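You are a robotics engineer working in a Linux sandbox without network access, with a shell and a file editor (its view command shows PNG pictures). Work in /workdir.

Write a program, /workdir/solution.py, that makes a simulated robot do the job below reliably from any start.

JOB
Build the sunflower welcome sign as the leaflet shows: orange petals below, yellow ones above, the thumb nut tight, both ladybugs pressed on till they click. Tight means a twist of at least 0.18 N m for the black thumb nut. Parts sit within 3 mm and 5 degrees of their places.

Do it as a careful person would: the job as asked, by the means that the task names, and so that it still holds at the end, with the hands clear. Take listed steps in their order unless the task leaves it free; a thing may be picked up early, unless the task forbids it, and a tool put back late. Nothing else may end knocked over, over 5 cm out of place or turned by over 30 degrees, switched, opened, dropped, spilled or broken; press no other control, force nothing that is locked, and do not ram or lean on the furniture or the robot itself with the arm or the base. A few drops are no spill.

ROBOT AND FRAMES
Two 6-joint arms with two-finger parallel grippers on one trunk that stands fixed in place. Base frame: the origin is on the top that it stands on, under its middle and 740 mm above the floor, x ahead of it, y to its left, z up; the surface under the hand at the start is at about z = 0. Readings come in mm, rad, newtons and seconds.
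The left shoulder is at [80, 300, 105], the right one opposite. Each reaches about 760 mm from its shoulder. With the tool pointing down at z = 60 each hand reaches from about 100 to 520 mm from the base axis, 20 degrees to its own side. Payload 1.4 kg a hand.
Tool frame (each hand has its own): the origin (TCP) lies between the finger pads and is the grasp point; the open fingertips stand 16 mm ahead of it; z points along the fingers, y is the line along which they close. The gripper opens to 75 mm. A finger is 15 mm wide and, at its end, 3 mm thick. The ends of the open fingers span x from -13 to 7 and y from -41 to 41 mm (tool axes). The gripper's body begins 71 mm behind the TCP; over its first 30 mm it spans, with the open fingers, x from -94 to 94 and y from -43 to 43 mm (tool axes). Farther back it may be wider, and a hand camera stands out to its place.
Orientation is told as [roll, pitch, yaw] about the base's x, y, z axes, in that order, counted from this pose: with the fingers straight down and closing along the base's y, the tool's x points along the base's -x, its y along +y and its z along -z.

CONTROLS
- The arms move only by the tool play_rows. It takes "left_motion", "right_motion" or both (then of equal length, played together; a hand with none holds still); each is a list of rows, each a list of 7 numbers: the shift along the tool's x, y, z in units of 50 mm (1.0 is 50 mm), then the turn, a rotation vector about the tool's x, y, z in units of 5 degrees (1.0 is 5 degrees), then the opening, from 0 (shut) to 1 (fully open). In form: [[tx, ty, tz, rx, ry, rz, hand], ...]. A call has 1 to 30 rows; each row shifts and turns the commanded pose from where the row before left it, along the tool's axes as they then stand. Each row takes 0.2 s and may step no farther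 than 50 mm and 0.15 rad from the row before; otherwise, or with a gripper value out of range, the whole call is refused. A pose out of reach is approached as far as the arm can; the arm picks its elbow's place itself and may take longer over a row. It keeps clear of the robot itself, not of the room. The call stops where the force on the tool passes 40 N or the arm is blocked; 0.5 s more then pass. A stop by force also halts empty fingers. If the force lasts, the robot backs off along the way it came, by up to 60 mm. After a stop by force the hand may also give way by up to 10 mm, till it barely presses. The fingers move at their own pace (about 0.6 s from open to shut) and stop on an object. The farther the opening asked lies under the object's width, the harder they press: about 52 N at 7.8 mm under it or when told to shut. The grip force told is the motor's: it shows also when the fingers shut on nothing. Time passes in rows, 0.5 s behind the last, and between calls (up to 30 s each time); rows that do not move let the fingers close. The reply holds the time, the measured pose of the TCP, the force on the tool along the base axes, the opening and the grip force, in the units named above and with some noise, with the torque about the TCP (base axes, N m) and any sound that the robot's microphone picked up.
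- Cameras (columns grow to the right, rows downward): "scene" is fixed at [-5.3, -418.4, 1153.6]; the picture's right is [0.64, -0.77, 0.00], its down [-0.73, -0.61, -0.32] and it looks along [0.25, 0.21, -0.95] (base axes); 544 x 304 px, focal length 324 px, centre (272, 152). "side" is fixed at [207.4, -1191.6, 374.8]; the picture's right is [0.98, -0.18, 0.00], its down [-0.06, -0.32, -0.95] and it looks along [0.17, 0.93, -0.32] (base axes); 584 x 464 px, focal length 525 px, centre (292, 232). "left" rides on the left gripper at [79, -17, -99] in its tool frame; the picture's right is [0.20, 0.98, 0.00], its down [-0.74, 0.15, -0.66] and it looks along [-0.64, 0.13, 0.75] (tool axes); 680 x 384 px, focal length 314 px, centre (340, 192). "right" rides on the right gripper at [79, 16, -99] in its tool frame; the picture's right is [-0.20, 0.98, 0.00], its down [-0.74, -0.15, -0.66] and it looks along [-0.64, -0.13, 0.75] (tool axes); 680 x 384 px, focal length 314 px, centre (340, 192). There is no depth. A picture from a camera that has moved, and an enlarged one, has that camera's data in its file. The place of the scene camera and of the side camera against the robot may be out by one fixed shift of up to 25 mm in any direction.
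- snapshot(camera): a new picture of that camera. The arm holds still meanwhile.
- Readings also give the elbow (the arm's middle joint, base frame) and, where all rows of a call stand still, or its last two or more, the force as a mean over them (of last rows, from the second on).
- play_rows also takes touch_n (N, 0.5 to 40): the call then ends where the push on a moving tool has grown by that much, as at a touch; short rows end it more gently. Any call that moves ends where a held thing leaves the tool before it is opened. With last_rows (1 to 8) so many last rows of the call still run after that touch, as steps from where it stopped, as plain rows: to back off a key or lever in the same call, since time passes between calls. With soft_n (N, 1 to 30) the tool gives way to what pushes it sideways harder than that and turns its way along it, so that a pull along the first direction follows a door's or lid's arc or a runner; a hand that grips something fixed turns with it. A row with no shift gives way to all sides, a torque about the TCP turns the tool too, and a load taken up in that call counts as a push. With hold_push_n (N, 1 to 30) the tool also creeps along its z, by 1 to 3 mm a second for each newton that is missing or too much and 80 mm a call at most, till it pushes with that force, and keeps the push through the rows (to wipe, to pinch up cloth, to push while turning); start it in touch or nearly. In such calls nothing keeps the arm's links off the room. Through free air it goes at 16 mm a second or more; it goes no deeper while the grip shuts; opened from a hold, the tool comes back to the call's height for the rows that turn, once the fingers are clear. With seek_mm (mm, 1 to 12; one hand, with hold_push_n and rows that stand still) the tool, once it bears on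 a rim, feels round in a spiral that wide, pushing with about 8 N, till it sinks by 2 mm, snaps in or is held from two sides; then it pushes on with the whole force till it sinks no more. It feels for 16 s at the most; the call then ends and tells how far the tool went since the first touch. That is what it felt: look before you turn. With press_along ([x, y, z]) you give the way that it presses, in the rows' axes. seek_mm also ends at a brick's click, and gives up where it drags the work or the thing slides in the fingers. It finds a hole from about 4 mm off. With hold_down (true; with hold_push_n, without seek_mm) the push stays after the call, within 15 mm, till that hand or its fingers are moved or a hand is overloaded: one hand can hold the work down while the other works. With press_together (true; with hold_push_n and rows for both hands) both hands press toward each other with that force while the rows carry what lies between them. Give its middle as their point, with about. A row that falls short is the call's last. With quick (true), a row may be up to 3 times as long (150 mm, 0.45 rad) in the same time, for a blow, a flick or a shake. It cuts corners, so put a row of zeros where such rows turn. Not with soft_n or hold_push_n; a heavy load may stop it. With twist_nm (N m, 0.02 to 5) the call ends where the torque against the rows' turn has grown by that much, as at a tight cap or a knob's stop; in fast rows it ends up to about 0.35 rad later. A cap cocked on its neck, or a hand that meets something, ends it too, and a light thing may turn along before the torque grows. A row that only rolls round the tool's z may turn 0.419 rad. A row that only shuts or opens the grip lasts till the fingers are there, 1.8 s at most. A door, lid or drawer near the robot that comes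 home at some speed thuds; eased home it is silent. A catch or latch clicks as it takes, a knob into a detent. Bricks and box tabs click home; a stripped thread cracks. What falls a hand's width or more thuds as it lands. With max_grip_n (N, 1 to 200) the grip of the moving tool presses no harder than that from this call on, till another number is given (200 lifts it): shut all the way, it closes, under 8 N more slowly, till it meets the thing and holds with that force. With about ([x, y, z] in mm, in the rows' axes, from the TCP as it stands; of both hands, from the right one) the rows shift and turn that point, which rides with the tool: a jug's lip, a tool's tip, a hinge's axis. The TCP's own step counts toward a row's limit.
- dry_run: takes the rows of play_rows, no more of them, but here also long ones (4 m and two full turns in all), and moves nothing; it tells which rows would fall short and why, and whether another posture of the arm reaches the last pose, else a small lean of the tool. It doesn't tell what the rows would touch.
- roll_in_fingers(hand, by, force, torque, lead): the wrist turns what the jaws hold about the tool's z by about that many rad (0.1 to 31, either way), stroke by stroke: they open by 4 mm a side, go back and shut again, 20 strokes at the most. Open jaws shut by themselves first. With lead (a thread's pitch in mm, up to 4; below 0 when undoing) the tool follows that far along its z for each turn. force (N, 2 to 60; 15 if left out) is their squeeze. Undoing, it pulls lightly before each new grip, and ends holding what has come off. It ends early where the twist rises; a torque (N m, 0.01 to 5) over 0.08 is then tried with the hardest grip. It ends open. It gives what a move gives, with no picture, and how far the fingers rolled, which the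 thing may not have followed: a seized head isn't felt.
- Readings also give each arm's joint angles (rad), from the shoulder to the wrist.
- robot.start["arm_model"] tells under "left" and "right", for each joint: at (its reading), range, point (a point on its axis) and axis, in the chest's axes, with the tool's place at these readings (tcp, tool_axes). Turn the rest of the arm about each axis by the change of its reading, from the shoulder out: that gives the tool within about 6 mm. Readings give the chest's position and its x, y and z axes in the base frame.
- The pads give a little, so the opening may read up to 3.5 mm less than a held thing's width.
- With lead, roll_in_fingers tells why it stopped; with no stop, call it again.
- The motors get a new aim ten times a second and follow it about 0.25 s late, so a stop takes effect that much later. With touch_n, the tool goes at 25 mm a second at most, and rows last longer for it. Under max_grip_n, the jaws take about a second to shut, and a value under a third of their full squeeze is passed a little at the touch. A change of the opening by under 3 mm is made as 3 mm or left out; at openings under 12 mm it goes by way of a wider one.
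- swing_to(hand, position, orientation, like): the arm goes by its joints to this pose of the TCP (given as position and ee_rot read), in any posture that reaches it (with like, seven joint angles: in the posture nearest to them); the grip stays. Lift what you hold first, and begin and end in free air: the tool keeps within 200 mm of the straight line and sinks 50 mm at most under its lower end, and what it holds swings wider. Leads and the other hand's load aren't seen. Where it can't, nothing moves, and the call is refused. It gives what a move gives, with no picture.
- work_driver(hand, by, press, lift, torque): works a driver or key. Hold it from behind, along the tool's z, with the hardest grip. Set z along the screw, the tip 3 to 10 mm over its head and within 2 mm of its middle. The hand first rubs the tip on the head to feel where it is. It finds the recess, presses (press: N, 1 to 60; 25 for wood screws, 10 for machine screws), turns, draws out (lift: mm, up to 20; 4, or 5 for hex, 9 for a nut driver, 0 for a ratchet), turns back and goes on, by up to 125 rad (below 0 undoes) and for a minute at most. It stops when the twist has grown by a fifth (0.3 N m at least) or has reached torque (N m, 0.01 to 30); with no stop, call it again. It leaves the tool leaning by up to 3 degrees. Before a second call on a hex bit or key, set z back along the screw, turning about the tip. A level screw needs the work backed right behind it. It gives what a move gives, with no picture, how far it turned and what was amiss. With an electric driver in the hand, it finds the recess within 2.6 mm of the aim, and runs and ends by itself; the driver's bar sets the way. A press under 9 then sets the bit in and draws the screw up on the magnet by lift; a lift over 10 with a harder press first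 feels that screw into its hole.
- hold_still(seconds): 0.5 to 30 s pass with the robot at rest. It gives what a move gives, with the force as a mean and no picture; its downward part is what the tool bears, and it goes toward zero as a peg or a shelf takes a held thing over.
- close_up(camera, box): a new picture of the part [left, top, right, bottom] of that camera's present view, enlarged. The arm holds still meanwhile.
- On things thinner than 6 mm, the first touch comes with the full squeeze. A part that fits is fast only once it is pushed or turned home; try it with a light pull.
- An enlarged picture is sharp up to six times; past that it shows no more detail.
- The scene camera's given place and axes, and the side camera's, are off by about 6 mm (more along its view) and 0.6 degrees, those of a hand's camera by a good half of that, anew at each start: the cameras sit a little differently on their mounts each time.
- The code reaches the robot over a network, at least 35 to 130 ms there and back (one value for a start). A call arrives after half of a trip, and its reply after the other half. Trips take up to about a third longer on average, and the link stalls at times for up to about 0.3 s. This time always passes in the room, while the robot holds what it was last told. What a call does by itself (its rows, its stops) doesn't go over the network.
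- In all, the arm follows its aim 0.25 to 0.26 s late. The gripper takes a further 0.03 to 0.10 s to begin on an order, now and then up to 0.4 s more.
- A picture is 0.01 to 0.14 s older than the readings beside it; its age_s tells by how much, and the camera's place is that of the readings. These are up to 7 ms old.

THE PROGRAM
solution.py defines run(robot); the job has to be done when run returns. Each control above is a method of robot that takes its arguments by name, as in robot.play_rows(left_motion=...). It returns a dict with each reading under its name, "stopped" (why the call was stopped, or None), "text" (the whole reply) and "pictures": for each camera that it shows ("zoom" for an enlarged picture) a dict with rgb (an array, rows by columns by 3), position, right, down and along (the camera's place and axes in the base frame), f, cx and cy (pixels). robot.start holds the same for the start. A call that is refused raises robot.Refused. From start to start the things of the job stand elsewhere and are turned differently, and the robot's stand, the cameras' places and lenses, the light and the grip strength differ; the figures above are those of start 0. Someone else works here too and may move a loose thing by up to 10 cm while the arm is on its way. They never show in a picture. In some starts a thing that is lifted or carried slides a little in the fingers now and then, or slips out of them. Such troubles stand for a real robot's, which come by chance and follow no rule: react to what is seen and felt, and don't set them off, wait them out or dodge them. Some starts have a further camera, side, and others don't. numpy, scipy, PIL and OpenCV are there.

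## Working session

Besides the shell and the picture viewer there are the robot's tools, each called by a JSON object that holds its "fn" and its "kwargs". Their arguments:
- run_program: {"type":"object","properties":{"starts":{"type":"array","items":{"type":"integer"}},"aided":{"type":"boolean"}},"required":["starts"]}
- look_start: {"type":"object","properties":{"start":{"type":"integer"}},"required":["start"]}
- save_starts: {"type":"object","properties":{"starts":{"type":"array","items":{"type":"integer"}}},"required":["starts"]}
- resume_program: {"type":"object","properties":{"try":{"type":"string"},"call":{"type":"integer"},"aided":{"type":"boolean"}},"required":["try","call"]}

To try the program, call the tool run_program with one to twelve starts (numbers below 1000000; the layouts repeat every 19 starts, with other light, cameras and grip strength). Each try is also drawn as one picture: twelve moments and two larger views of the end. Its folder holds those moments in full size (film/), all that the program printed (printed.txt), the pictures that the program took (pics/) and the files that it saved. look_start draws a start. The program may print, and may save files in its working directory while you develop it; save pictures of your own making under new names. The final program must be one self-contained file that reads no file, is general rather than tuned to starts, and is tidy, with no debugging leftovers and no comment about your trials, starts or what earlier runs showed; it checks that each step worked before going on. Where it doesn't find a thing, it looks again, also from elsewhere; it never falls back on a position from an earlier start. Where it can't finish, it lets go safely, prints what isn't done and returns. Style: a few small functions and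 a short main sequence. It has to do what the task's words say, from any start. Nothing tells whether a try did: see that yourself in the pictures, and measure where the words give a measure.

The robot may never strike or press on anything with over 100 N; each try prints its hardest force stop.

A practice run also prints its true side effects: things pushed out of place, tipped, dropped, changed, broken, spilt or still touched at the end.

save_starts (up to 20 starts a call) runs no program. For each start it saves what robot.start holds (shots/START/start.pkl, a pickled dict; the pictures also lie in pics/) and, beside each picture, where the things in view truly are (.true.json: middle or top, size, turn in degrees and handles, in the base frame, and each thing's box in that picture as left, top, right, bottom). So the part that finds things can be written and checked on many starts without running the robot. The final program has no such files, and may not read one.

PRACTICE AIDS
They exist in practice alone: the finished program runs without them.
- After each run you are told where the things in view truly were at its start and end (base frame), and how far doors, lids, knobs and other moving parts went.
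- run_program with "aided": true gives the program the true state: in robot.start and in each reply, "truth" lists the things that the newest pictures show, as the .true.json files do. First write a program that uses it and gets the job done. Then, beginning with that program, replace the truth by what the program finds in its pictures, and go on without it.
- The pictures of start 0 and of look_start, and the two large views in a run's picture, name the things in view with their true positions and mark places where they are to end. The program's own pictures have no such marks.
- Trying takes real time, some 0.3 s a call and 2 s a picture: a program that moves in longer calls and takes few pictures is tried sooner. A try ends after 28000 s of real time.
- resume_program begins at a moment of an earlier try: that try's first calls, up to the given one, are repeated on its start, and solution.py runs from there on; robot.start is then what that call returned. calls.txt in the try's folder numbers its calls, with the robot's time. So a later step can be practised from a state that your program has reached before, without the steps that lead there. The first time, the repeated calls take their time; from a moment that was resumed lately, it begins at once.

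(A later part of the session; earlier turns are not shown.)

```bash
cd /workdir; cat src/c_arm.py src/d_bench.py
```

```text
# ---------------------------------------------------------------- the arms

DOWN = pose(ry=pi)                                          # the tool, fingers down
ROW = np.array([50] * 3 + [pi / 36] * 3)                    # the units of a row
FRICTION = np.array([10, 22, -20, 17, 17, -16]) / 1000      # how far each joint may stick
FADE = np.linspace(1.4, 0.6, 8)                             # a shake that dies away
BACK = pose(z=-45)                                          # from a grasp to where the hand looks at it


class Arm:
    """One arm. Postures are joint readings; calibration turns them into true poses."""

    def __init__(self, robot, side):
        self.robot, self.side = robot, side
        model = {key: np.array(value) for key, value in robot.start['arm_model'][side].items()}
        chest = frame(robot.start['chest position'], robot.start['chest axes'])
        self.moving = np.ptp(model['range'], axis=1) > 0.1
        self.rest, self.limits = model['at'][self.moving], model['range'][self.moving].T
        self.pivots = carry(chest, model['point'][self.moving])
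        axes = model['axis'][self.moving] @ chest[:3, :3].T
        self.axes = axes / norm(axes, axis=1)[:, None]
        upper, fore = np.diff(self.pivots[1:4], axis=0)
        self.limits[0, 2] = self.rest[2] - np.arccos(upper @ fore / norm(upper) / norm(fore)) + 0.28   # never straight
        self.screws = np.zeros((6, 4, 4))
        self.screws[:, :3, :3] = np.cross(np.eye(3), self.axes[:, None])
        self.screws[:, :3, 3] = np.cross(self.pivots, self.axes)
        self.home = chest @ frame(model['tcp'], model['tool_axes'])
        self.base = pose(*self.pivots[0, :2])
        self.bias = np.zeros(14)        # what the joints' readings lack, the tool's shift and turn, the base's lean
        self.error = pose()             # what else the last picture showed amiss
        self.sag = np.zeros(6)          # the readings less the command, at rest
        self.refused = []               # postures in which it would meet the robot
        self.opening, self.held, self.grip = 75, None, None     # grip: the held part in the tool's frame
        self.calibrated = False
        self.read(robot.start)
        picture = robot.start['pictures'][side]
        self.mount = inv(self.flange(self.q)) @ nominal_camera(picture)
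        self.cast = table_colour(picture['rgb'])
        self.sight = View(picture, self.mount, self.cast)       # the camera in the tool's frame
        self.lookouts = self.high_postures()
        self.fresh = np.ones(len(self.lookouts))
        self.anchor()

    def links(self, q):
        turns = (q - self.rest)[..., None, None]
        joints = np.eye(4) + np.sin(turns) * self.screws + (1 - np.cos(turns)) * (self.screws @ self.screws)
        for k in range(1, 6):
            joints[..., k, :, :] = joints[..., k - 1, :, :] @ joints[..., k, :, :]
        return joints

    def flange(self, q):
        """The tool's pose as the robot reads it."""
        return self.links(q)[..., 5, :, :] @ self.home

    def stance(self, bias):
        """How the whole arm truly stands against its readings."""
        return self.error @ self.base @ pose(0, 0, 0, *bias[..., 12:].T) @ inv(self.base)

    def tool(self, q, change=0):
        """The tool's true pose."""
        bias = self.bias + change
        return self.stance(bias) @ self.flange(q + bias[..., :6]) @ pose(*bias[..., 6:12].T)

    def radius(self, T):
        """How far a pose lies from the arm's upright axis."""
        return norm(T[..., :2, 3] - self.base[:2, 3], axis=-1)

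    def bearing(self, T):
        return np.arctan2(T[..., 1, 3] - self.base[1, 3], T[..., 0, 3] - self.base[0, 3])

    def joints_for(self, T, seed):
        """The joint angles that bring the flange nearest to T, and whether they get it there."""
        q = seed + np.zeros(T.shape[:-2] + (6,))
        for _ in range(20):
            links = self.links(q)
            now, turned = links[..., 5, :, :] @ self.home, links[..., :3, :3]
            axes = (turned @ self.axes[..., None])[..., 0]
            levers = now[..., None, :3, 3] - (turned @ self.pivots[..., None])[..., 0] - links[..., :3, 3]
            J = np.concatenate([np.cross(axes, levers), 200 * axes], -1)
            swing = np.cross(now[..., :3, :3], T[..., :3, :3], axis=-2).sum(-1)
            miss = np.concatenate([(T - now)[..., :3, 3], 100 * swing], -1)
            if (np.abs(miss) < 0.01).all():
                break
            step = np.linalg.solve(J @ J.swapaxes(-1, -2) + 50 * np.eye(6), J @ miss[..., None])[..., 0]
            step /= np.maximum(1, 2 * np.abs(step).max(-1, keepdims=True))
            q = np.clip(q + step, self.limits[0] - 0.1, self.limits[1] + 0.1)
        return q, (norm(miss, axis=-1) < 0.5) & (np.abs((T - now)[..., :3, :3]).max((-1, -2)) < 0.1)

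    def solve(self, T, seed=None, margin=0.07):
        """The posture that puts the tool at T, and whether there is one."""
        if seed is None:
            seed = self.rest + self.bearing(T)[..., None] * np.eye(6)[0] * self.axes[0, 2]
        q, ok = self.joints_for(inv(self.stance(self.bias)) @ T @ inv(pose(*self.bias[6:12])), seed + self.bias[:6])
        q = q - self.bias[:6]
        return q, ok & ((q > self.limits[0] + margin) & (q < self.limits[1] - margin)).all(-1)

    def high_postures(self):
        """Many postures from which the camera overlooks some of the table."""
        low, high = (-2.2, 210, 70, -0.5, -0.25, -1.8), (2.2, 520, 170, 0.3, 0.25, 1.8)
        bearing, radius, z, pitch, lean, roll = np.random.default_rng(0).uniform(low, high, (3000, 6)).T
        tools = self.base @ pose(rz=bearing) @ pose(radius, 0, z, lean, pitch) @ pose(rz=roll) @ DOWN
        q, ok = self.solve(tools, margin=0.12)
        return q[ok & ((self.tool(q) @ self.mount)[:, 2, 3] > 170)]

    def sees(self, q, points):
        """Whether the camera would have each point in near and open sight from each posture."""
        local = carry(inv(self.tool(q)), points)
        pixels = self.sight.project(local)
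        clear = (pixels[..., 1] < 150) | (np.abs(pixels[..., 0] - 340) > 265)
        between = (np.abs(local[..., 1] - self.mount[1, 3]) < 0.16 * (local[..., 2] + 99)) & (pixels[..., 1] < 300)
        return self.sight.shows(pixels) & (clear | between) & (norm(local, axis=-1) < 400)

    def read(self, reply):
        turn = Rotation.from_euler('xyz', reply[self.side + '_ee_rot']).as_rotvec()
        seed = np.array(reply[self.side + '_joint angles'])[self.moving]
        self.width, self.reply = reply[self.side + '_width'], reply
        self.follow(pose(*reply[self.side + '_position'], *turn) @ DOWN, seed)
        if self.held and any(sound in reply['text'].partition('heard:')[2] for sound in ('snap', 'click')):
            self.held.clicked = True

    def follow(self, flange, seed):
        self.q = self.joints_for(flange, seed)[0]
        if self.held:
            self.held.T = self.tool(self.q) @ self.grip

    def anchor(self):
        """Commands the posture that the arm is in, so that later rows start from a known pose."""
        self.command = np.clip(self.q, self.limits[0] + 0.02, self.limits[1] - 0.02)
        T = self.flange(self.command)
        turn = Rotation.from_matrix((T @ DOWN)[:3, :3]).as_euler('xyz')
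        with suppress(self.robot.Refused):
            self.read(self.robot.swing_to(hand=self.side, position=T[:3, 3].tolist(), orientation=turn.tolist(),
                                          like=self.reply[self.side + '_joint angles']))

    def rows(self, path):
        poses = self.flange(np.vstack([self.command, path]))
        steps = twist(inv(poses[:-1]) @ poses[1:]) / ROW
        return {self.side + '_motion': [[*row, self.opening / 75] for row in steps.tolist()]}

    def allowed(self, path):
        """Whether the robot would follow the path without meeting itself."""
        sparse = path[np.unique(np.linspace(0, len(path) - 1, 12).round().astype(int))]
        return 'short' not in self.robot.dry_run(**self.rows(sparse))['text']

    def play(self, path, **limits):
        """Follows the postures; tells whether a twist ended that early."""
        for first in range(0, len(path), 30):
            self.read(self.robot.play_rows(**self.rows(path[first:first + 30]), **limits))
            self.command, reason = path[first:first + 30][-1], self.reply['stopped']
            if 'out of reach' in self.reply['text']:
                self.refused.append(self.command)
                reason = reason or 'the arm fell short'
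            if reason:
                self.anchor()
                if 'twist' in reason:
                    return True
                raise Setback(reason)
        return False

    def line(self, start, end):
        """Postures from start to end, a row apart."""
        probes = self.flange(np.linspace(start, end, 11))
        shift, turn = apart(probes[:-1], probes[1:])
        return np.linspace(start, end, int(10 * max(shift.max() / 35, turn.max() / 0.12)) + 2)[1:]

    def straight(self, T, stride):
        """Postures along the straight way of the tool to T, a stride apart."""
        start = self.tool(self.command + self.sag)
        shift, turn = apart(start, T)
        steps = np.linspace(0, twist(inv(start) @ T), int(max(shift / stride, turn / 0.03)) + 2)[1:]
        path, ok = self.solve(start @ pose(*steps.T), self.q, margin=0.03)
        if not ok.all():
            raise Setback('the way is out of reach')
        return path

    def shake_along(self, path, fade):
        """Follows the postures with a shake that keeps the joints from sticking, and lets that die away."""
        strength = np.r_[np.full(len(path) - 1, 1.1), fade]
        path = np.vstack([path[:-1], path[[-1] * len(fade)]])
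        load = max(1, self.radius(self.tool(path[-1])) / 370)
        shake = FRICTION * [1, load, load, 1, 1, 1] * (strength * (-1) ** np.arange(len(path))[::-1])[:, None]
        self.play(np.vstack([np.repeat(path + shake, 2, 0), path[-1:]]) - self.sag)

    def glide(self, T, stride=6, fade=FADE):
        """Moves the tool straight to T."""
        self.shake_along(self.straight(T, stride), fade)

    def settle(self, T, within=np.inf):
        """Glides to T in free air, again if it ends too far off, and notes how far the joints sag there."""
        for _ in range(3):
            self.glide(T)
            self.sag = np.clip(0.4 * self.sag + 0.6 * (self.q - self.command), -0.02, 0.02)
            if apart(T, self.tool(self.q))[0] < within:
                return

    def lift(self, height=25):
        """Draws the tool straight up or, where it does not reach there, back along its axis."""
        tool = self.tool(self.q)
        for T in (pose(z=height) @ tool, pose(z=height / 2) @ tool @ pose(z=-height), tool @ BACK):
            if self.solve(T, self.q, margin=0.04)[1]:
                return self.glide(T, 12, FADE[-2:])

    def press(self, force, **more):
        """Pushes straight down with the force."""
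        rows, down = self.rows(np.array([self.command] * 20)), -self.tool(self.q)[2, :3]
        self.read(self.robot.play_rows(**rows, hold_push_n=force, press_along=down.tolist(), **more))
        self.anchor()

    def set_opening(self, opening, **limits):
        if min(opening, 75) != self.opening:
            self.opening = min(opening, 75)
            self.play(np.array([self.command] * 3), **limits)

    def view(self):
        picture = self.robot.snapshot(camera=self.side)['pictures'][self.side]
        self.error = pose()
        self.follow(nominal_camera(picture) @ inv(self.mount), self.q)
        return View(picture, self.tool(self.q) @ self.sight.T, self.cast)

    def gripper(self):
        return Thing(Kind('gripper', 'black', fingers(self.width) + gripper_body(self.width)), self.tool(self.q))

    def body(self):
        """The whole arm, generously, as something that blocks the sight."""
        joints = carry(self.links(self.q + self.bias[:6]), self.pivots[:, None])
        cube = np.column_stack(grid(*[(-48, 48)] * 3))
        centres, radii = self.spheres(self.q, self.width)
        hand = centres[:, None] + cube * (radii[:, None, None] + 15) / 55
        pieces = [joints[1:3] + cube, joints[2:4] + cube, np.vstack([joints[3:] + cube, hand])]
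        return Thing(Kind('arm', None, [Solid(None, piece.reshape(-1, 3)) for piece in pieces], None), pose())

    def find_fingers(self):
        """Measures where the camera sits against the open fingers; tells whether they were seen well."""
        view, gripper = self.view(), self.gripper()
        fit([view], [gripper], [], [Slack(gripper.T, (4, 4, 4, 0.004, 0.004, 0.004), [gripper])], (18, 9, 4, 2, 2))
        if gripper.support > 0.7:
            self.sight.T = inv(gripper.T) @ view.T
        return gripper.support > 0.7

    def spheres(self, q, opening, load=True):
        """Centres and radii of spheres that cover the hand, its camera, the wrist and the load."""
        z, across, face, side = grid([15.6, 12, 8, 3, -3, -11, -22, -35], np.linspace(0, 1, 5), (0, 1), (1, -1))
        far, thick = (np.interp(z, [-35, -10.7, 15.6], row) for row in ([-51, -28, -4], [18, 7.4, 2.8]))
        tips = np.c_[7 + (far - 7) * across, side * (opening / 2 + face * thick * (1 - 0.7 * across)), z, 0 * z]
        x, y = grid([-88, -60, -30, 0], np.array([-1, -0.5, 0, 0.5, 1]) * (opening / 2 + 22))
        body = np.c_[x, y, np.where(np.abs(y) > opening / 2, -54, -76), np.full(len(x), 18)]
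        balls = np.vstack([tips, body, (88, self.mount[1, 3], -112, 27), (40, 8, -116, 18), (-44, 0, -120, 40)])
        if load and self.held:
            underside = carry(self.grip, footprint(self.held.kind))
            balls = np.vstack([balls, np.c_[underside, np.zeros(len(underside))]])
        wrist = carry(self.links(q + self.bias[:6])[..., 4, :, :] @ self.home, np.array([[-112, 0, -163]]))
        return np.concatenate([carry(self.tool(q), balls[:, :3]), wrist], -2), np.r_[balls[:, 3], 52]

    def room(self, q, opening, things, load=True):
        """How far the hand stays from the table and the things in these postures, up to 30 mm."""
        centres, radii = self.spheres(q, opening, load)
        return (np.minimum(clearance(centres, things, radii + 30), centres[..., 2]) - radii).min(-1)
# ---------------------------------------------------------------- what is on the table

SEATED = (0.3, 0.3, 0.15, 0.003, 0.003, 0.015)      # spreads: a part on its pegs,
DOUBTFUL = (3, 3, 3, 0.08, 0.08, 0.1)               # a part that may have missed them,
HELD = (3, 1, 1.5, 0.02, 0.05, 0.05)                # a part in the fingers,
RESTING = (0.4, 0.4, 0.03, 2e-4, 2e-4, 0.002)       # the board since the last picture,
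CALIBRATED = (1, 1, 1, 0.003, 0.003, 0.003)         # a hand against its calibration,
BIAS = np.array([0.025] * 6 + [1] * 3 + [0.005] * 3 + [0.015] * 2)     # an arm that is not calibrated yet
SPOTS = CELLS[5::10, 5::10].reshape(-1, 3)
TABLE = Thing(None, pose())


class Bench:
    """The two arms and what is known of the things around them."""

    def __init__(self, robot):
        self.robot = robot
        self.arms = [Arm(robot, 'right'), Arm(robot, 'left')]
        self.fixed = [Thing(TRUNK, pose())]
        self.board, self.board_lost = None, True
        self.placed, self.loose = [], []            # the parts on their pegs, and those flat on the table
        self.strays, self.lost = [], None           # a part that is neither, and one that has to be sought
        self.glimpses = []                          # colours on the table that no flat part explains
        self.extent = np.array([arm.base[:2, 3] for arm in self.arms])
        self.unseen = np.ones(len(SPOTS))           # how much each spot is worth a look
        self.doubt = np.diag(np.r_[BIAS, BIAS, 0, 0, 0] ** 2)   # of both biases and the board's x, y and turn
        self.scene_error, self.dice, self.setbacks = pose(), np.random.default_rng(0), 0

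    def sign(self):
        return [self.board] + self.placed if self.board else []

    def things(self):
        return self.fixed + self.sign() + self.loose + self.strays

    def on_table(self, points):
        """Whether the points lie among the arms' bases and all that has been seen on the table."""
        sides = ConvexHull(self.extent).equations
        return (points[:, :2] @ sides[:, :2].T + sides[:, 2] < 0).all(1)

    def route(self, arm, goal):
        """A free path to the posture, no higher than it has to be; None if there is none."""
        ends, tall = np.array([arm.command, goal]), self.things() + [Thing(CLUTTER, pose())]
        least, tools, paths = min(arm.room(ends, arm.width, self.things()).min(), 15), arm.tool(ends), []
        for rise in (0, 20, 40, 65, 95, 130):
            above, ok = arm.solve(pose(z=rise) @ tools, ends)
            up, over = np.where(ok[:, None], above, ends - np.outer(rise / arm.radius(tools), np.eye(6)[1]))
            legs = [arm.line(arm.command, up), arm.line(up, over), arm.line(over, goal)]
            if len(legs[1]) == 1 or arm.room(np.linspace(up, over, 4 * len(legs[1])), arm.width, tall).min() > 18:
                room = arm.room(np.vstack(legs), arm.width, self.things()).min()
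                paths.append((room, np.vstack([np.vstack([leg, leg[-1:]]) for leg in legs] if rise else legs[1])))
                if room > least - 3:
                    break
        room, path = max(paths, key=lambda choice: choice[0], default=(-np.inf, None))
        return path if room > min(least - 3, 3) else None

    def go(self, arm, goal, then=None):
        """Moves the arm to a posture, unless that or the one to follow cannot be reached."""
        for other in self.arms:
            if other is not arm:
                self.park(other)
        path = self.route(arm, goal - arm.sag)
        if path is None or not arm.allowed(path if then is None else np.vstack([path, then])):
            return False
        arm.play(np.vstack([path, path[-1:]]))
        return True

    def park(self, arm, bearing=1.1):
        """Swings the arm out to its own side."""
        goal = arm.solve(arm.base @ pose(rz=np.sign(arm.base[1, 3]) * bearing) @ pose(270, 0, 135) @ DOWN)[0]
        if np.abs(arm.command - goal).max() > 0.1:
            path = self.route(arm, goal)
            if path is None:
                raise Setback(f'the {arm.side} arm has no free way')
            arm.play(path)

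    def overlook(self, arms, points, worth=1):
        """Moves one of the arms to a fresh place from which it sees many of the points; gives that arm."""
        choices = []
        for arm in arms:
            gain = (arm.sees(arm.lookouts, points) * worth).sum(1) * arm.fresh
            gain *= 1 - 0.1 * np.abs(arm.lookouts - arm.q).max(1)
            choices += [(gain[k], arm, k) for k in np.argsort(-gain)[:60]]
        for _, arm, k in sorted(choices, key=lambda choice: -choice[0]):
            q, arm.fresh[k] = arm.lookouts[k], 0.2
            if arm.room(q, arm.width, self.things()) > 25 and self.go(arm, q):
                arm.fresh = np.minimum(arm.fresh, 0.2 + norm((arm.lookouts - q) * [0.4, 1, 1, 1, 2, 0.6], axis=1))
                return arm
        raise Setback('there is no place to look from')

    def look(self, arm):
        """Takes a picture, corrects the poses of the hand and of all things that it shows, and gives it."""
        view, gripper = arm.view(), arm.gripper()
        view.blockers = [gripper] + self.fixed + [other.body() for other in self.arms if other is not arm]
        held = [arm.held] if arm.held else []
        known, effect = self.sign() + self.strays + held, self.effect(arm)
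        before, shared = [thing.T for thing in known], effect @ self.doubt @ effect.T
        slacks = [Slack(gripper.T, CALIBRATED, [view, gripper] + held), slack_of(self.board, RESTING, self.placed)]
        slacks += [slack_of(thing, spread, thing.riders) for things, spread in (
            (self.placed, SEATED), (self.strays, DOUBTFUL), (held, HELD)) for thing in things]
        fit([view], known, [], slacks, (45, 30, 20, 12, 6) if shared.max() > 40 else (12, 6), shared)
        shown = view.open_cells(known)
        found = find_parts(view, shown, known, self.loose)
        slacks += [slack_of(thing, FLAT) for thing in found]
        left = fit([view], known + found, [], slacks, (8, 4, 2, 2), shared)
        if self.board.edges < 100 or self.board.support > 0.5:
            self.learn(effect, shared + block_diag(*[slack.covariance for slack in slacks[:2]]),
                       np.r_[slacks[0].used, slacks[1].used], left[:12, :12])
        else:
            for thing, T in zip(self.sign(), before):
                thing.T = T
        arm.error = gripper.T @ inv(arm.tool(arm.q))
        if held:
            arm.grip = inv(gripper.T) @ arm.held.T
        self.remember(found, shown)
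        if self.board.edges > 300 and self.board.support < 0.4:
            self.board_lost = True
            raise Setback('the board is not where it was')
        return view

    def effect(self, arm):
        """How the slacks of the hand and the board follow from the values that are in doubt."""
        effect, first = np.zeros((12, 31)), 14 * self.arms.index(arm)
        effect[:6, first:first + 14] = twist(inv(arm.tool(arm.q)) @ arm.tool(arm.q, 1e-4 * np.eye(14))).T / 1e-4
        effect[[6, 7, 11], [28, 29, 30]] = 1
        return effect

    def learn(self, effect, expected, used, left):
        """Carries what a picture told about the two slacks over to the arms' calibration."""
        self.unsettle(RESTING[0], RESTING[5])
        gain = self.doubt @ effect.T @ inv(expected)
        self.doubt += np.diag(np.r_[BIAS, BIAS, 0, 0, 0] / 60) ** 2 - gain @ (expected - left) @ gain.T
        for arm, change in zip(self.arms, (gain @ used)[:28].reshape(2, 14)):
            arm.bias += change

    def unsettle(self, shift, turn):
        """Notes that the board may have moved by about so much."""
        self.doubt[28:, 28:] += np.diag([shift, shift, turn]) ** 2

    def remember(self, found, shown):
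        """Replaces the loose things in the shown cells by those found there."""
        sure = [thing for thing in found if thing.support > 0.55]
        self.glimpses += [thing for thing in found if thing not in sure]
        self.loose = sure + [thing for thing in self.loose if share_shown(thing, shown) < 0.8
                             and all(apart(thing.T, other.T)[0] > 22 for other in sure)]
        self.extent = np.vstack([self.extent] + [thing.T[:2, 3] for thing in sure + self.sign()[:1] + self.fixed])
        self.unseen[cv2.erode(shown.view(np.uint8), np.ones((15, 15)))[5::10, 5::10].ravel() > 0] = 0

    def survey(self, bearing):
        """Maps the table with the scene camera, the arms swung out to that bearing."""
        for arm in self.arms:
            self.park(arm, bearing)
        picture = sharp_scene(self.robot)
        view = View(picture, self.scene_error @ nominal_camera(picture), table_colour(picture['rgb']))
        view.blockers = [arm.body() for arm in self.arms]
        if self.board_lost:
            self.find_board(view)
        aim = Slack(self.board.T, (20, 20, 20, 0.01, 0.01, 0.03), [view])
        fit([view], self.sign(), self.strays, [aim], (24, 12, 6, 3, 2))
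        if self.board.support < 0.5:
            self.board_lost = True
            raise Setback('the board is not where it was')
        self.scene_error, leaflet = view.T @ inv(nominal_camera(picture)), find_leaflet(view)
        if leaflet is not None:
            self.fixed[1:] = [Thing(LEAFLET, leaflet)]
        known = self.fixed + self.sign() + self.strays
        shown = view.open_cells(known)
        found = find_parts(view, shown, known, self.loose)
        fit([view], found, known, [slack_of(thing, FLAT) for thing in found] or [aim], (2, 2))
        self.remember(found, shown)

    def find_board(self, view):
        """Finds the board wherever it lies, either way round, and moves the sign there."""
        rough = find(view, BOARD, view.open_cells([]), least=0.25)
        if not rough:
            raise Setback('the board is not in sight')
        turns = rough[0].T @ pose(rz=[0, pi])
        if self.placed:
            turns = turns[[apart(turns, self.board.T)[1].argmin()]]
        board = best_fit([view], BOARD, turns, [], (20, 20, 15, 0.01, 0.01, 0.1), (30, 15, 8, 4, 2))
        self.board, (x, y, *_, turn) = self.board or board, twist(board.T)
        motion = pose(x, y, rz=turn) @ inv(self.board.T)
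        for thing in self.sign():
            thing.T = motion @ thing.T
        self.doubt = block_diag(self.doubt[:28, :28], np.diag([18, 18, 0.03]) ** 2)

    def calibrate(self, arm, views):
        """Measures the board from several places, and with it the errors of the arm's readings."""
        marks = np.vstack([BOARD.solids[0].corners[::8]] + [solid.centre for solid in BOARD.solids[1:]])
        for _ in range(3 * views):
            self.overlook([arm], carry(self.board.T, marks))
            with suppress(Setback):
                self.look(arm)
            views -= self.board.support > 0.5
            if not views:
                return
        raise Setback(f'the {arm.side} camera does not get the board measured')

    def take_bearings(self):
        """Finds the board afresh; the first time, it also calibrates the arms and maps all the table."""
        fresh = [arm for arm in self.arms if not arm.calibrated]
        for arm in fresh:
            for bearing in (1.1, 0.6, 1.5):
                if not arm.find_fingers():
                    self.park(arm, bearing)
                else:
                    break
        self.survey(1.1 + 0.4 * (self.setbacks % 3 == 2))
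        for arm in fresh or self.arms[:1]:
            self.calibrate(arm, 1 if arm.calibrated else 4)
            arm.calibrated = True
        self.board_lost = False
        if fresh:
            self.survey(0.1)

    def hunt(self, part):
        """Looks from three places for a part that lies anyhow, about where it was last known to be."""
        marks = np.column_stack(grid([-60, 0, 60], [-60, 0, 60], [20])) + np.r_[part.T[:2, 3], 0]
        self.strays = []
        views = [self.look(self.overlook(self.arms, marks)) for _ in range(3)]
        guess = find_stray(views, part, self.things(), self.dice)
        if guess.support > 0.55 and guess.edges > 60:
            part.T, part.support = guess.T, guess.support
            self.strays = [part]

    def search(self, kind):
        """Looks for a part of the kind: with the scene camera, then with the hands' cameras,
        and last wherever it may lie on top of something."""
        def found():
            return any(thing.kind is kind for thing in self.loose + self.strays)

        self.loose, self.strays, self.glimpses = [thing for thing in self.loose if thing.kind is not kind], [], []
        for bearing in (0.1, 1.1, 1.9):
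            if not found():
                self.survey(bearing)
        for _ in range(6):
            if not found():
                worth = (self.unseen + 0.02) * self.on_table(SPOTS)
                arm = self.overlook(self.arms, SPOTS, worth * (clearance(SPOTS + [0, 0, 4], self.things(), 20) > 5))
                self.unseen[arm.sees(arm.q, SPOTS)] *= 0.3
                self.look(arm)
        hints = sorted((thing for thing in self.glimpses if thing.kind is kind), key=lambda thing: -thing.support)
        for part in hints[:2] + [Thing(kind, self.board.T @ pose(x, 0, 100)) for x in (-80, 80)]:
            if not found():
                self.hunt(part)
        if not found():
            raise Setback(f'no {kind.name} is in sight')
```

```bash
cd /workdir; cat src/e_job.py src/f_do.py
```

```text
# ---------------------------------------------------------------- choosing a way

# The leaflet's steps: the parts, what carries them, and their places on that.
STEPS = [(ORANGE, BOARD, FLOWER @ SIXTHS @ pose(69.85, 0, 16)),
         (STAR, BOARD, [POST @ pose(z=27)]),
         (YELLOW, STAR, SIXTHS @ pose(65.1, 0, 5.9)),
         (DISC, BOARD, [FLOWER @ pose(z=44)]),
         (NUT, BOARD, [FLOWER @ pose(z=72.5)]),
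         (LEAF, BOARD, [at @ pose(0.2, 0, 16) for at in TALL_PEGS]),
         (BUG, BOARD, [pose(*at[:2, 3], 27.5) for at in TALL_PEGS])]
Take = namedtuple('Take', 'cost arm part grip opening')     # with opening 0 it is a tug
TIP = DOWN @ pose(-1.5, 0, -15.6)   # the tool, its fingertips at the origin
SPARE = 11                          # how much wider than a part the fingers open
CHEAP = 3.5                         # no detour over the table costs less
TUG = 90                            # how far a part out of reach is drawn nearer at a time,
HOVER = 22                          # and how high the fingertips stand before that


class Place(namedtuple('Place', 'carrier offset')):
    """A part's pose on something that carries it."""

    @property
    def T(self):
        return self.carrier.T @ self.offset


def open_places(bench, kind, carried_by, offsets):
    """The places of a step that are still empty, in all the turns that the part allows."""
    carrier = next(thing for thing in bench.sign() if thing.kind is carried_by)
    taken = [thing.T for thing in bench.placed if thing.kind is kind]
    turns = symmetries(kind)[::6 if len(kind.turns) == 1 else 1]
    return [Place(carrier, offset @ turn) for offset in offsets for turn in turns
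            if all(apart(carrier.T @ offset, T)[0] > 20 for T in taken)]


def grasp(kind, heading, tilt, along=0, up=0, lean=0):
    """The tool's pose, in a part's frame, with its fingertips at the sides of the part."""
    _, x, z = kind.grip
    middle = pose(x + along, 0, z + up + 4.5 * np.abs(np.sin(tilt)), rz=heading)
    return middle @ pose(x=4 * np.sin(tilt), rx=lean) @ pose(ry=-tilt) @ TIP


def grasps(kind):
    """The grasps that hold a part squarely."""
    headings = [0, pi] if kind in BLADES else np.arange(12) * pi / 6
    return grasp(kind, *grid(headings, [-0.4, -0.28, -0.15, 0, 0.2, 0.4, 0.55, 0.68]))


def rough_grasps(kind, opening, dice):
    """Many grasps that are good enough to fetch a part from far or from an awkward place, and their flaws."""
    heading, tilt, along, up, lean = dice.uniform((-1, -0.45, -1, 0, -1), (1, 0.8, 1, 1, 1), (4000, 5)).T
    if kind in BLADES:
        askew, along = heading * (opening - kind.grip[0] - 6) / 30, along * 18
        heading = askew + pi * (np.arange(len(heading)) % 2)
    else:
        askew, along, heading = 0, along * 2, heading * pi
    lean = lean * 5 / opening
    flaw = 3 * np.abs(askew) + np.abs(along) / 10 + up + 6 * np.abs(lean)
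    return grasp(kind, heading, tilt, along, 5 * up, lean), flaw


def rate(bench, arm, tools, opening, rise=None):
    """What it costs to bring the tool to each pose, along its axis or from so high above;
    inf where that cannot be done. After setbacks the costs are jumbled, so that other ways get tried."""
    cost = np.full(tools.shape[:-2], np.inf)
    fine = arm.radius(tools @ pose(z=-186)) < 610
    ends = [pose(z=4) @ tools[fine], tools[fine] @ BACK if rise is None else pose(z=rise) @ tools[fine]]
    q, ok = arm.solve(np.array(ends))
    ok &= q[..., 2] > arm.limits[0, 2] + (0.28 if rise else 0)
    for refused in arm.refused:
        ok &= np.abs(q[0] - refused)[:, :5].max(1) > 0.1
    fine[fine] = ok = ok.all(0) & (np.abs(q[0] - q[1]).max(1) < 0.8)
    if fine.any():
        q, tools = q[:, ok], tools[fine]
        room = arm.room(np.linspace(*q, 3), opening, bench.things(), load=False).min(0)
        margin = np.minimum(q - arm.limits[0], arm.limits[1] - q).min((0, 2))
        radius = arm.radius(tools @ pose(z=-100))
        cost[fine] = np.where(room < 2.5, np.inf, 8 * (1 + tools[:, 2, 2]) + 0.3 * (5.5 - room).clip(0)
                              + 5 * (0.3 - margin).clip(0) + 8 * (0.85 - q[0, :, 2]).clip(0)
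                              + (200 - radius).clip(0) / 20 + radius / 1000)
    return cost + bench.dice.uniform(0, max(bench.setbacks - 1, 0), cost.shape)


def seat_costs(bench, arm, kind, places, grips):
    """What it costs to seat a part in each of the places, held in each of the grips."""
    goals = np.array([place.T for place in places])
    return 2 * rate(bench, arm, goals[:, None] @ grips, kind.grip[0] + 6, kind.entry + 16)


def table_costs(bench, arm, kind, spots):
    """What it costs to take or leave a part at each of the spots, in each of its grasps."""
    return rate(bench, arm, spots[:, None] @ grasps(kind), kind.grip[0] + SPARE)


def free_of(things, kind, poses):
    """How far a part at each of the poses would stay from the things, up to 20 mm."""
    return clearance(carry(poses, footprint(kind) + [0, 0, 4]), things, 20).min(-1)


def free_spots(bench, kind):
    """Many free poses for a part on the table."""
    x, y, turn = bench.dice.uniform((100, -700, -pi), (560, 400, pi), (4000, 3)).T
    poses = pose(x, y, rz=turn)
    poses = poses[bench.on_table(poses[:, :3, 3])]
    return poses[free_of(bench.things(), kind, poses) > 14]


def some_of(spots):
    """Those of the spots that lie between the arms, and a few of the others."""
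    central = np.argsort(np.abs(spots[:, 1, 3]))[:70]
    return spots[np.union1d(central, np.arange(len(spots))[:50])]


def onward(tables, rest):
    """What it costs to bring a part on from each spot, from its table costs and the arms' rest."""
    return 2 + np.min([(tables[arm] + rest[arm]).min(1) for arm in tables], 0)


def prospects(bench, kind, places, detours):
    """For each arm and each grasp, the rest of the cost of seating a part so held."""
    rest = {arm: seat_costs(bench, arm, kind, places, grasps(kind)).min(0) for arm in bench.arms}
    if detours:
        spots = some_of(free_spots(bench, kind))
        tables = {arm: table_costs(bench, arm, kind, spots) for arm in bench.arms}
        for _ in range(detours):
            further = onward(tables, rest)[:, None]
            rest = {arm: np.minimum(rest[arm], (tables[arm] + further).min(0, initial=np.inf)) for arm in rest}
    return rest


def best_take(bench, parts, grips, opening, rest):
    takes = [(rate(bench, arm, part.T @ grips, opening) + rest[arm], arm, part) for arm in bench.arms for part in parts]
    costs, arm, part = min(takes, key=lambda take: take[0].min())
    return Take(costs.min(), arm, part, grips[costs.argmin()], opening)


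def pull(tool, share=1):
    """The motion of a tug, or of a share of it: over the table, back along the fingers."""
    return pose(*np.multiply.outer(-tool[:2, 2], share) * TUG / norm(tool[:2, 2]))


def best_tug(bench, arm, part):
    """The best way to lay the shut fingers flat on a part, so as to draw it nearer to the arm."""
    low, high = (25 - 0.8 * part.kind.solids[0].radius, -0.7, 0.4, 1.3), (28, 0.7, 1.05, 1.85)
    out, heading, tilt, roll = bench.dice.uniform(low, high, (3000, 4)).T
    tips = pose(*part.T[:2, 3], rz=arm.bearing(part.T) + heading) @ pose(out, 0, HOVER, ry=-tilt)
    tools = tips @ pose(rz=roll * (-1) ** np.arange(len(roll))) @ TIP @ pose(x=5)
    costs = rate(bench, arm, tools, 0) + (28 - out) / 8
    others, takes = [thing for thing in bench.things() if thing is not part], []
    for k in np.argsort(costs)[:min(80, np.isfinite(costs).sum())]:
        way = pull(tools[k], np.linspace(0, 1, 7))
        q, ok = arm.solve(pose(z=5 - HOVER) @ way @ tools[k])
        if ok.all() and arm.room(q, 0, others).min() > 0:
            cost = costs[k] + (10 - free_of(others, part.kind, way[1:] @ part.T).min()).clip(0)
            takes.append(Take(cost, arm, part, inv(part.T) @ tools[k], 0))
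    return min(takes, key=lambda take: take.cost, default=Take(np.inf, arm, part, None, 0))


def choose_take(bench, kind, places):
    """The best way to pick up a part of the kind, a stray one first; None if there is none."""
    parts, width = bench.strays or [part for part in bench.loose if part.kind is kind], kind.grip[0]
    if not parts:
        return None
    for detours, enough in ((0, CHEAP), (2, np.inf)):
        take = best_take(bench, parts, grasps(kind), width + SPARE, prospects(bench, kind, places, detours))
        if take.cost < enough:
            return take
    for opening in (width + SPARE, min(width + 29, 74)):
        grips, flaw = rough_grasps(kind, opening, bench.dice)
        take = best_take(bench, parts, grips, opening, dict.fromkeys(bench.arms, flaw))
        if take.cost < np.inf and (bench.strays or bench.setbacks % 3 < 2):
            return take
    take = min((best_tug(bench, arm, part) for arm in bench.arms for part in parts), key=lambda take: take.cost)
    return take if take.cost < np.inf else None


def choose_place(bench, arm, places):
    """Where the held part is to go: one of the places, or a spot on the table from which it gets there."""
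    kind, grip = arm.held.kind, inv(arm.grip)
    costs = seat_costs(bench, arm, kind, places, grip[None])[:, 0] if places else np.zeros(0)
    if arm.held.support < 0.55:
        costs += np.inf
    if costs.min(initial=np.inf) < CHEAP - 1:
        return places[costs.argmin()]
    spots = free_spots(bench, kind)
    for drop in (0, 8, 16):
        fit_for = rate(bench, arm, pose(z=drop) @ spots @ grip, arm.width + SPARE) < np.inf
        if fit_for.any():
            spots = some_of(spots[fit_for])
            detour = rate(bench, arm, pose(z=drop) @ spots @ grip, arm.width + SPARE)
            if places:
                tables = {other: table_costs(bench, other, kind, spots) for other in bench.arms}
                detour += np.minimum(onward(tables, prospects(bench, kind, places, 1)), 20 + arm.radius(spots) / 50)
            places = places + [Place(TABLE, pose(z=drop) @ spot) for spot in spots]
            costs = np.r_[costs, detour]
            break
    if costs.min(initial=np.inf) == np.inf:
        raise Setback(f'there is no place for the {kind.name}')
    return places[costs.argmin()]
# ---------------------------------------------------------------- handling the parts

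def reach(bench, arm, before, tool):
    """Brings the tool to the pose before, if it can go on from there to the other."""
    if apart(before, arm.tool(arm.q))[0] > 100:
        arm.error = pose()
    (first, second), ok = arm.solve(np.array([before, tool]), margin=0.04)
    if not ok.all():
        raise Setback('the pose is out of reach')
    if not bench.go(arm, first, second):
        arm.refused.append(second)
        raise Setback('the robot is in its own way')


def approach(bench, take):
    """Brings the hand before the part; gives the part as it is seen from there."""
    arm, kind, before = take.arm, take.part.kind, take.part.T
    tool = before @ take.grip
    arm.set_opening(take.opening)
    reach(bench, arm, tool @ BACK, pose(z=4) @ tool)
    arm.settle(tool @ BACK)
    bench.look(arm)
    if take.part in bench.loose:
        bench.loose.remove(take.part)
    for part in bench.strays or bench.loose:
        shift, turn = apart(before, part.T @ symmetries(kind))
        if part.kind is kind and part.support > 0.5 and shift.min() < 15 and turn.min() < 0.2:
            part.T = part.T @ symmetries(kind)[turn.argmin()]
            return part
    bench.lost = take.part if bench.strays else None
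    raise Setback(f'the {kind.name} is not where it was')


def pick(bench, take):
    """Takes a part and lifts it."""
    arm, part = take.arm, approach(bench, take)
    tool = part.T @ take.grip
    if arm.room(arm.straight(pose(z=4) @ tool, 10), take.opening, bench.things()).min() < 0:
        raise Setback(f'something lies in the way to the {part.kind.name}')
    arm.settle(pose(z=4) @ tool, within=4)
    arm.settle(tool, within=3)
    arm.grip = inv(arm.tool(arm.q)) @ part.T
    arm.grip[1, 3] = inv(take.grip)[1, 3]
    arm.set_opening(0, max_grip_n=200)
    if not 0.65 * part.kind.grip[0] < arm.width < take.opening - 5:
        bench.lost = part if bench.strays else None
        raise Setback(f'the fingers did not get the {part.kind.name}')
    (bench.strays or bench.loose).remove(part)
    arm.held, part.clicked = part, False
    arm.lift()


def tug(bench, take):
    """Draws a part over the table towards the arm, with the shut fingers laid on it."""
    arm, part = take.arm, approach(bench, take)
    tool = part.T @ take.grip
    arm.settle(tool, within=3)
    arm.glide(pose(z=3 - HOVER) @ tool)
    arm.play(arm.straight(pose(z=-5 - HOVER) @ pull(tool) @ tool, 5) - arm.sag)
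    part.T, bench.strays = pull(tool) @ part.T, []
    arm.glide(pose(z=10) @ pull(tool) @ tool)
    arm.set_opening(75)
    arm.settle(pull(tool) @ tool @ BACK)
    bench.look(arm)


def let_go(arm):
    """Opens the fingers a little and draws them off."""
    arm.held = None
    arm.set_opening(arm.width + 9)
    arm.glide(arm.tool(arm.q) @ BACK, 8, FADE[-3:])


def look_at_load(bench, arm):
    """Measures the part in the fingers, also if it has turned or slid there; tells whether it shows."""
    part, grip = arm.held, arm.grip
    view = bench.look(arm)
    if part.support < 0.7:
        tool = arm.tool(arm.q)
        slide, pitch, turn = grid([-10, 0, 10], [-0.25, 0, 0.25], np.linspace(-0.7, 0.7, 5) if part.kind in BLADES else [0])
        trials = [part.T, *(tool @ pose(ry=pitch) @ grip @ pose(x=slide, rz=turn))]
        guess = best_fit([view], part.kind, trials, bench.things(), 2 * np.array(HELD), (16, 8, 4, 2))
        part.support = guess.support
        arm.grip = inv(tool) @ guess.T if guess.support > 0.55 else grip
        part.T = tool @ arm.grip
    return part.support > 0.55


def put_down(bench, arm, goal):
    """Lays the held part on the table."""
    part = arm.held
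    reach(bench, arm, goal @ inv(arm.grip) @ BACK, pose(z=4) @ goal @ inv(arm.grip))
    arm.settle(goal @ inv(arm.grip) @ BACK)
    look_at_load(bench, arm)
    if free_of(bench.things(), part.kind, goal) < 4:
        raise Setback('something lies where the part was to go')
    arm.glide(pose(z=-1) @ goal @ inv(arm.grip))
    part.T = pose(z=-goal[2, 3]) @ goal
    bench.loose.append(part)
    let_go(arm)


def line_up(bench, arm, place):
    """Brings the held part right above its pegs."""
    part, entry = arm.held, arm.held.kind.entry
    for attempt, height in enumerate([entry + 15] + [entry + 4] * 3):
        arm.settle(place.T @ pose(z=height) @ inv(arm.grip))
        if not look_at_load(bench, arm):
            raise Setback(f'the {part.kind.name} does not show in the fingers')
        if bench.board.support < 0.5:
            bench.board_lost = True
            raise Setback('the board does not show')
        x, y, _, rx, ry, _ = twist(inv(place.T) @ part.T)
        if attempt and np.hypot(x, y) < 1.2 and np.hypot(rx, ry) < 0.02:
            return


def lower(arm, goal):
    """Lowers the held part over its pegs, circling if it meets their tips; tells whether it is down."""
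    part, entry = arm.held, arm.held.kind.entry
    phase = np.arange(12) * 1.15
    circles = pose(*((1.5 + phase / 5) * [np.cos(phase), np.sin(phase)]), rz=0.02 * np.sin(phase * 1.7))

    def stuck(level):
        return (inv(goal) @ part.T)[2, 3] > max(level, 0) + 3.5

    for level in sorted({max(entry - depth, -2) for depth in (6.5, 17, 50)}, reverse=True):
        arm.glide(goal @ pose(z=level) @ inv(arm.grip), 2.5, FADE[-4:])
        if stuck(level):
            tools = goal @ pose(z=level - 1) @ np.r_[circles, [pose()]] @ inv(arm.grip)
            arm.shake_along(arm.solve(tools, arm.q)[0], FADE[-2:])
            if stuck(level):
                return False
    return True


def click_on(arm, goal):
    """Presses the held ladybug onto its peg; tells whether it clicked."""
    arm.glide(goal @ pose(z=1) @ inv(arm.grip), 2.5, FADE[-4:])
    for force, more in ((14, {'seek_mm': 3}), (20, {})):
        if not arm.held.clicked:
            arm.press(force, **more)
    return arm.held.clicked


def misfit(part, place):
    """About how far the rim of a part lies from where it should."""
    step = twist(inv(place.T) @ part.T)
    return norm(step[:3]) + part.kind.solids[0].radius * norm(step[3:5] if len(part.kind.turns) == 1 else step[3:])


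def admit(bench, places):
    """Counts the stray part to the sign if it sits in one of the places; tells whether it does."""
    for part in bench.strays:
        place = min(places, key=partial(misfit, part))
        if part.support > 0.55 and misfit(part, place) < 5.5 and (part.clicked or part.kind is not BUG):
            part.T, bench.strays = place.T, []
            bench.placed.append(part)
            place.carrier.riders.append(part)
            return True
    return False


def seat(bench, arm, place):
    """Puts the held part over its pegs, and checks that it sits there."""
    part = arm.held
    reach(bench, arm, place.T @ pose(z=part.kind.entry + 18) @ inv(arm.grip), place.T @ inv(arm.grip))
    for _ in range(2):
        line_up(bench, arm, place)
        if (click_on if part.kind is BUG else lower)(arm, place.T):
            break
        bench.unsettle(2, 0.01)
    else:
        raise Setback(f'the {part.kind.name} does not go down')
    part.T, bench.strays, bench.lost = place.T, [part], part
    let_go(arm)
    bench.look(arm)
    if not admit(bench, [place]):
        raise Setback(f'the {part.kind.name} may not sit right')
    bench.lost = None


def add_part(bench, step, count):
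    """Makes the next move towards so many parts of a step on the sign; tells whether they are there."""
    kind, places = step[0], open_places(bench, *step)
    holder = next((arm for arm in bench.arms if arm.held), None)
    if holder:
        look_at_load(bench, holder)
        place = choose_place(bench, holder, places)
        if place.carrier is TABLE:
            put_down(bench, holder, place.T)
        else:
            seat(bench, holder, place)
    elif not admit(bench, places):
        take = choose_take(bench, kind, places)
        if take:
            (pick if take.opening else tug)(bench, take)
        else:
            bench.search(kind)
    return sum(part.kind is kind for part in bench.placed) >= count


def recover(bench):
    """Frees the hands from the work, and finds again whatever is in doubt."""
    for arm in bench.arms:
        if arm.held and (arm.width < 10 or arm.held.clicked and arm.held.kind is BUG):
            bench.lost, arm.held = arm.held, None
        if not arm.held and not arm.opening:
            arm.set_opening(max(arm.width + 9, 15))
        if bench.setbacks and arm.room(arm.q, arm.width, bench.things()) < 8:
            arm.lift(30)
    if bench.board_lost:
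        bench.take_bearings()
    if bench.lost:
        bench.hunt(bench.lost)
        bench.lost = None


def persist(bench, task, patience=24):
    """Works at a task till it tells that it is done, or the patience ends; tells which."""
    bench.setbacks = 0
    for _ in range(patience):
        try:
            recover(bench)
            if task(bench):
                return True
        except (Setback, bench.robot.Refused) as setback:
            print('Trying again:', setback)
            bench.setbacks += 1
    return False
```

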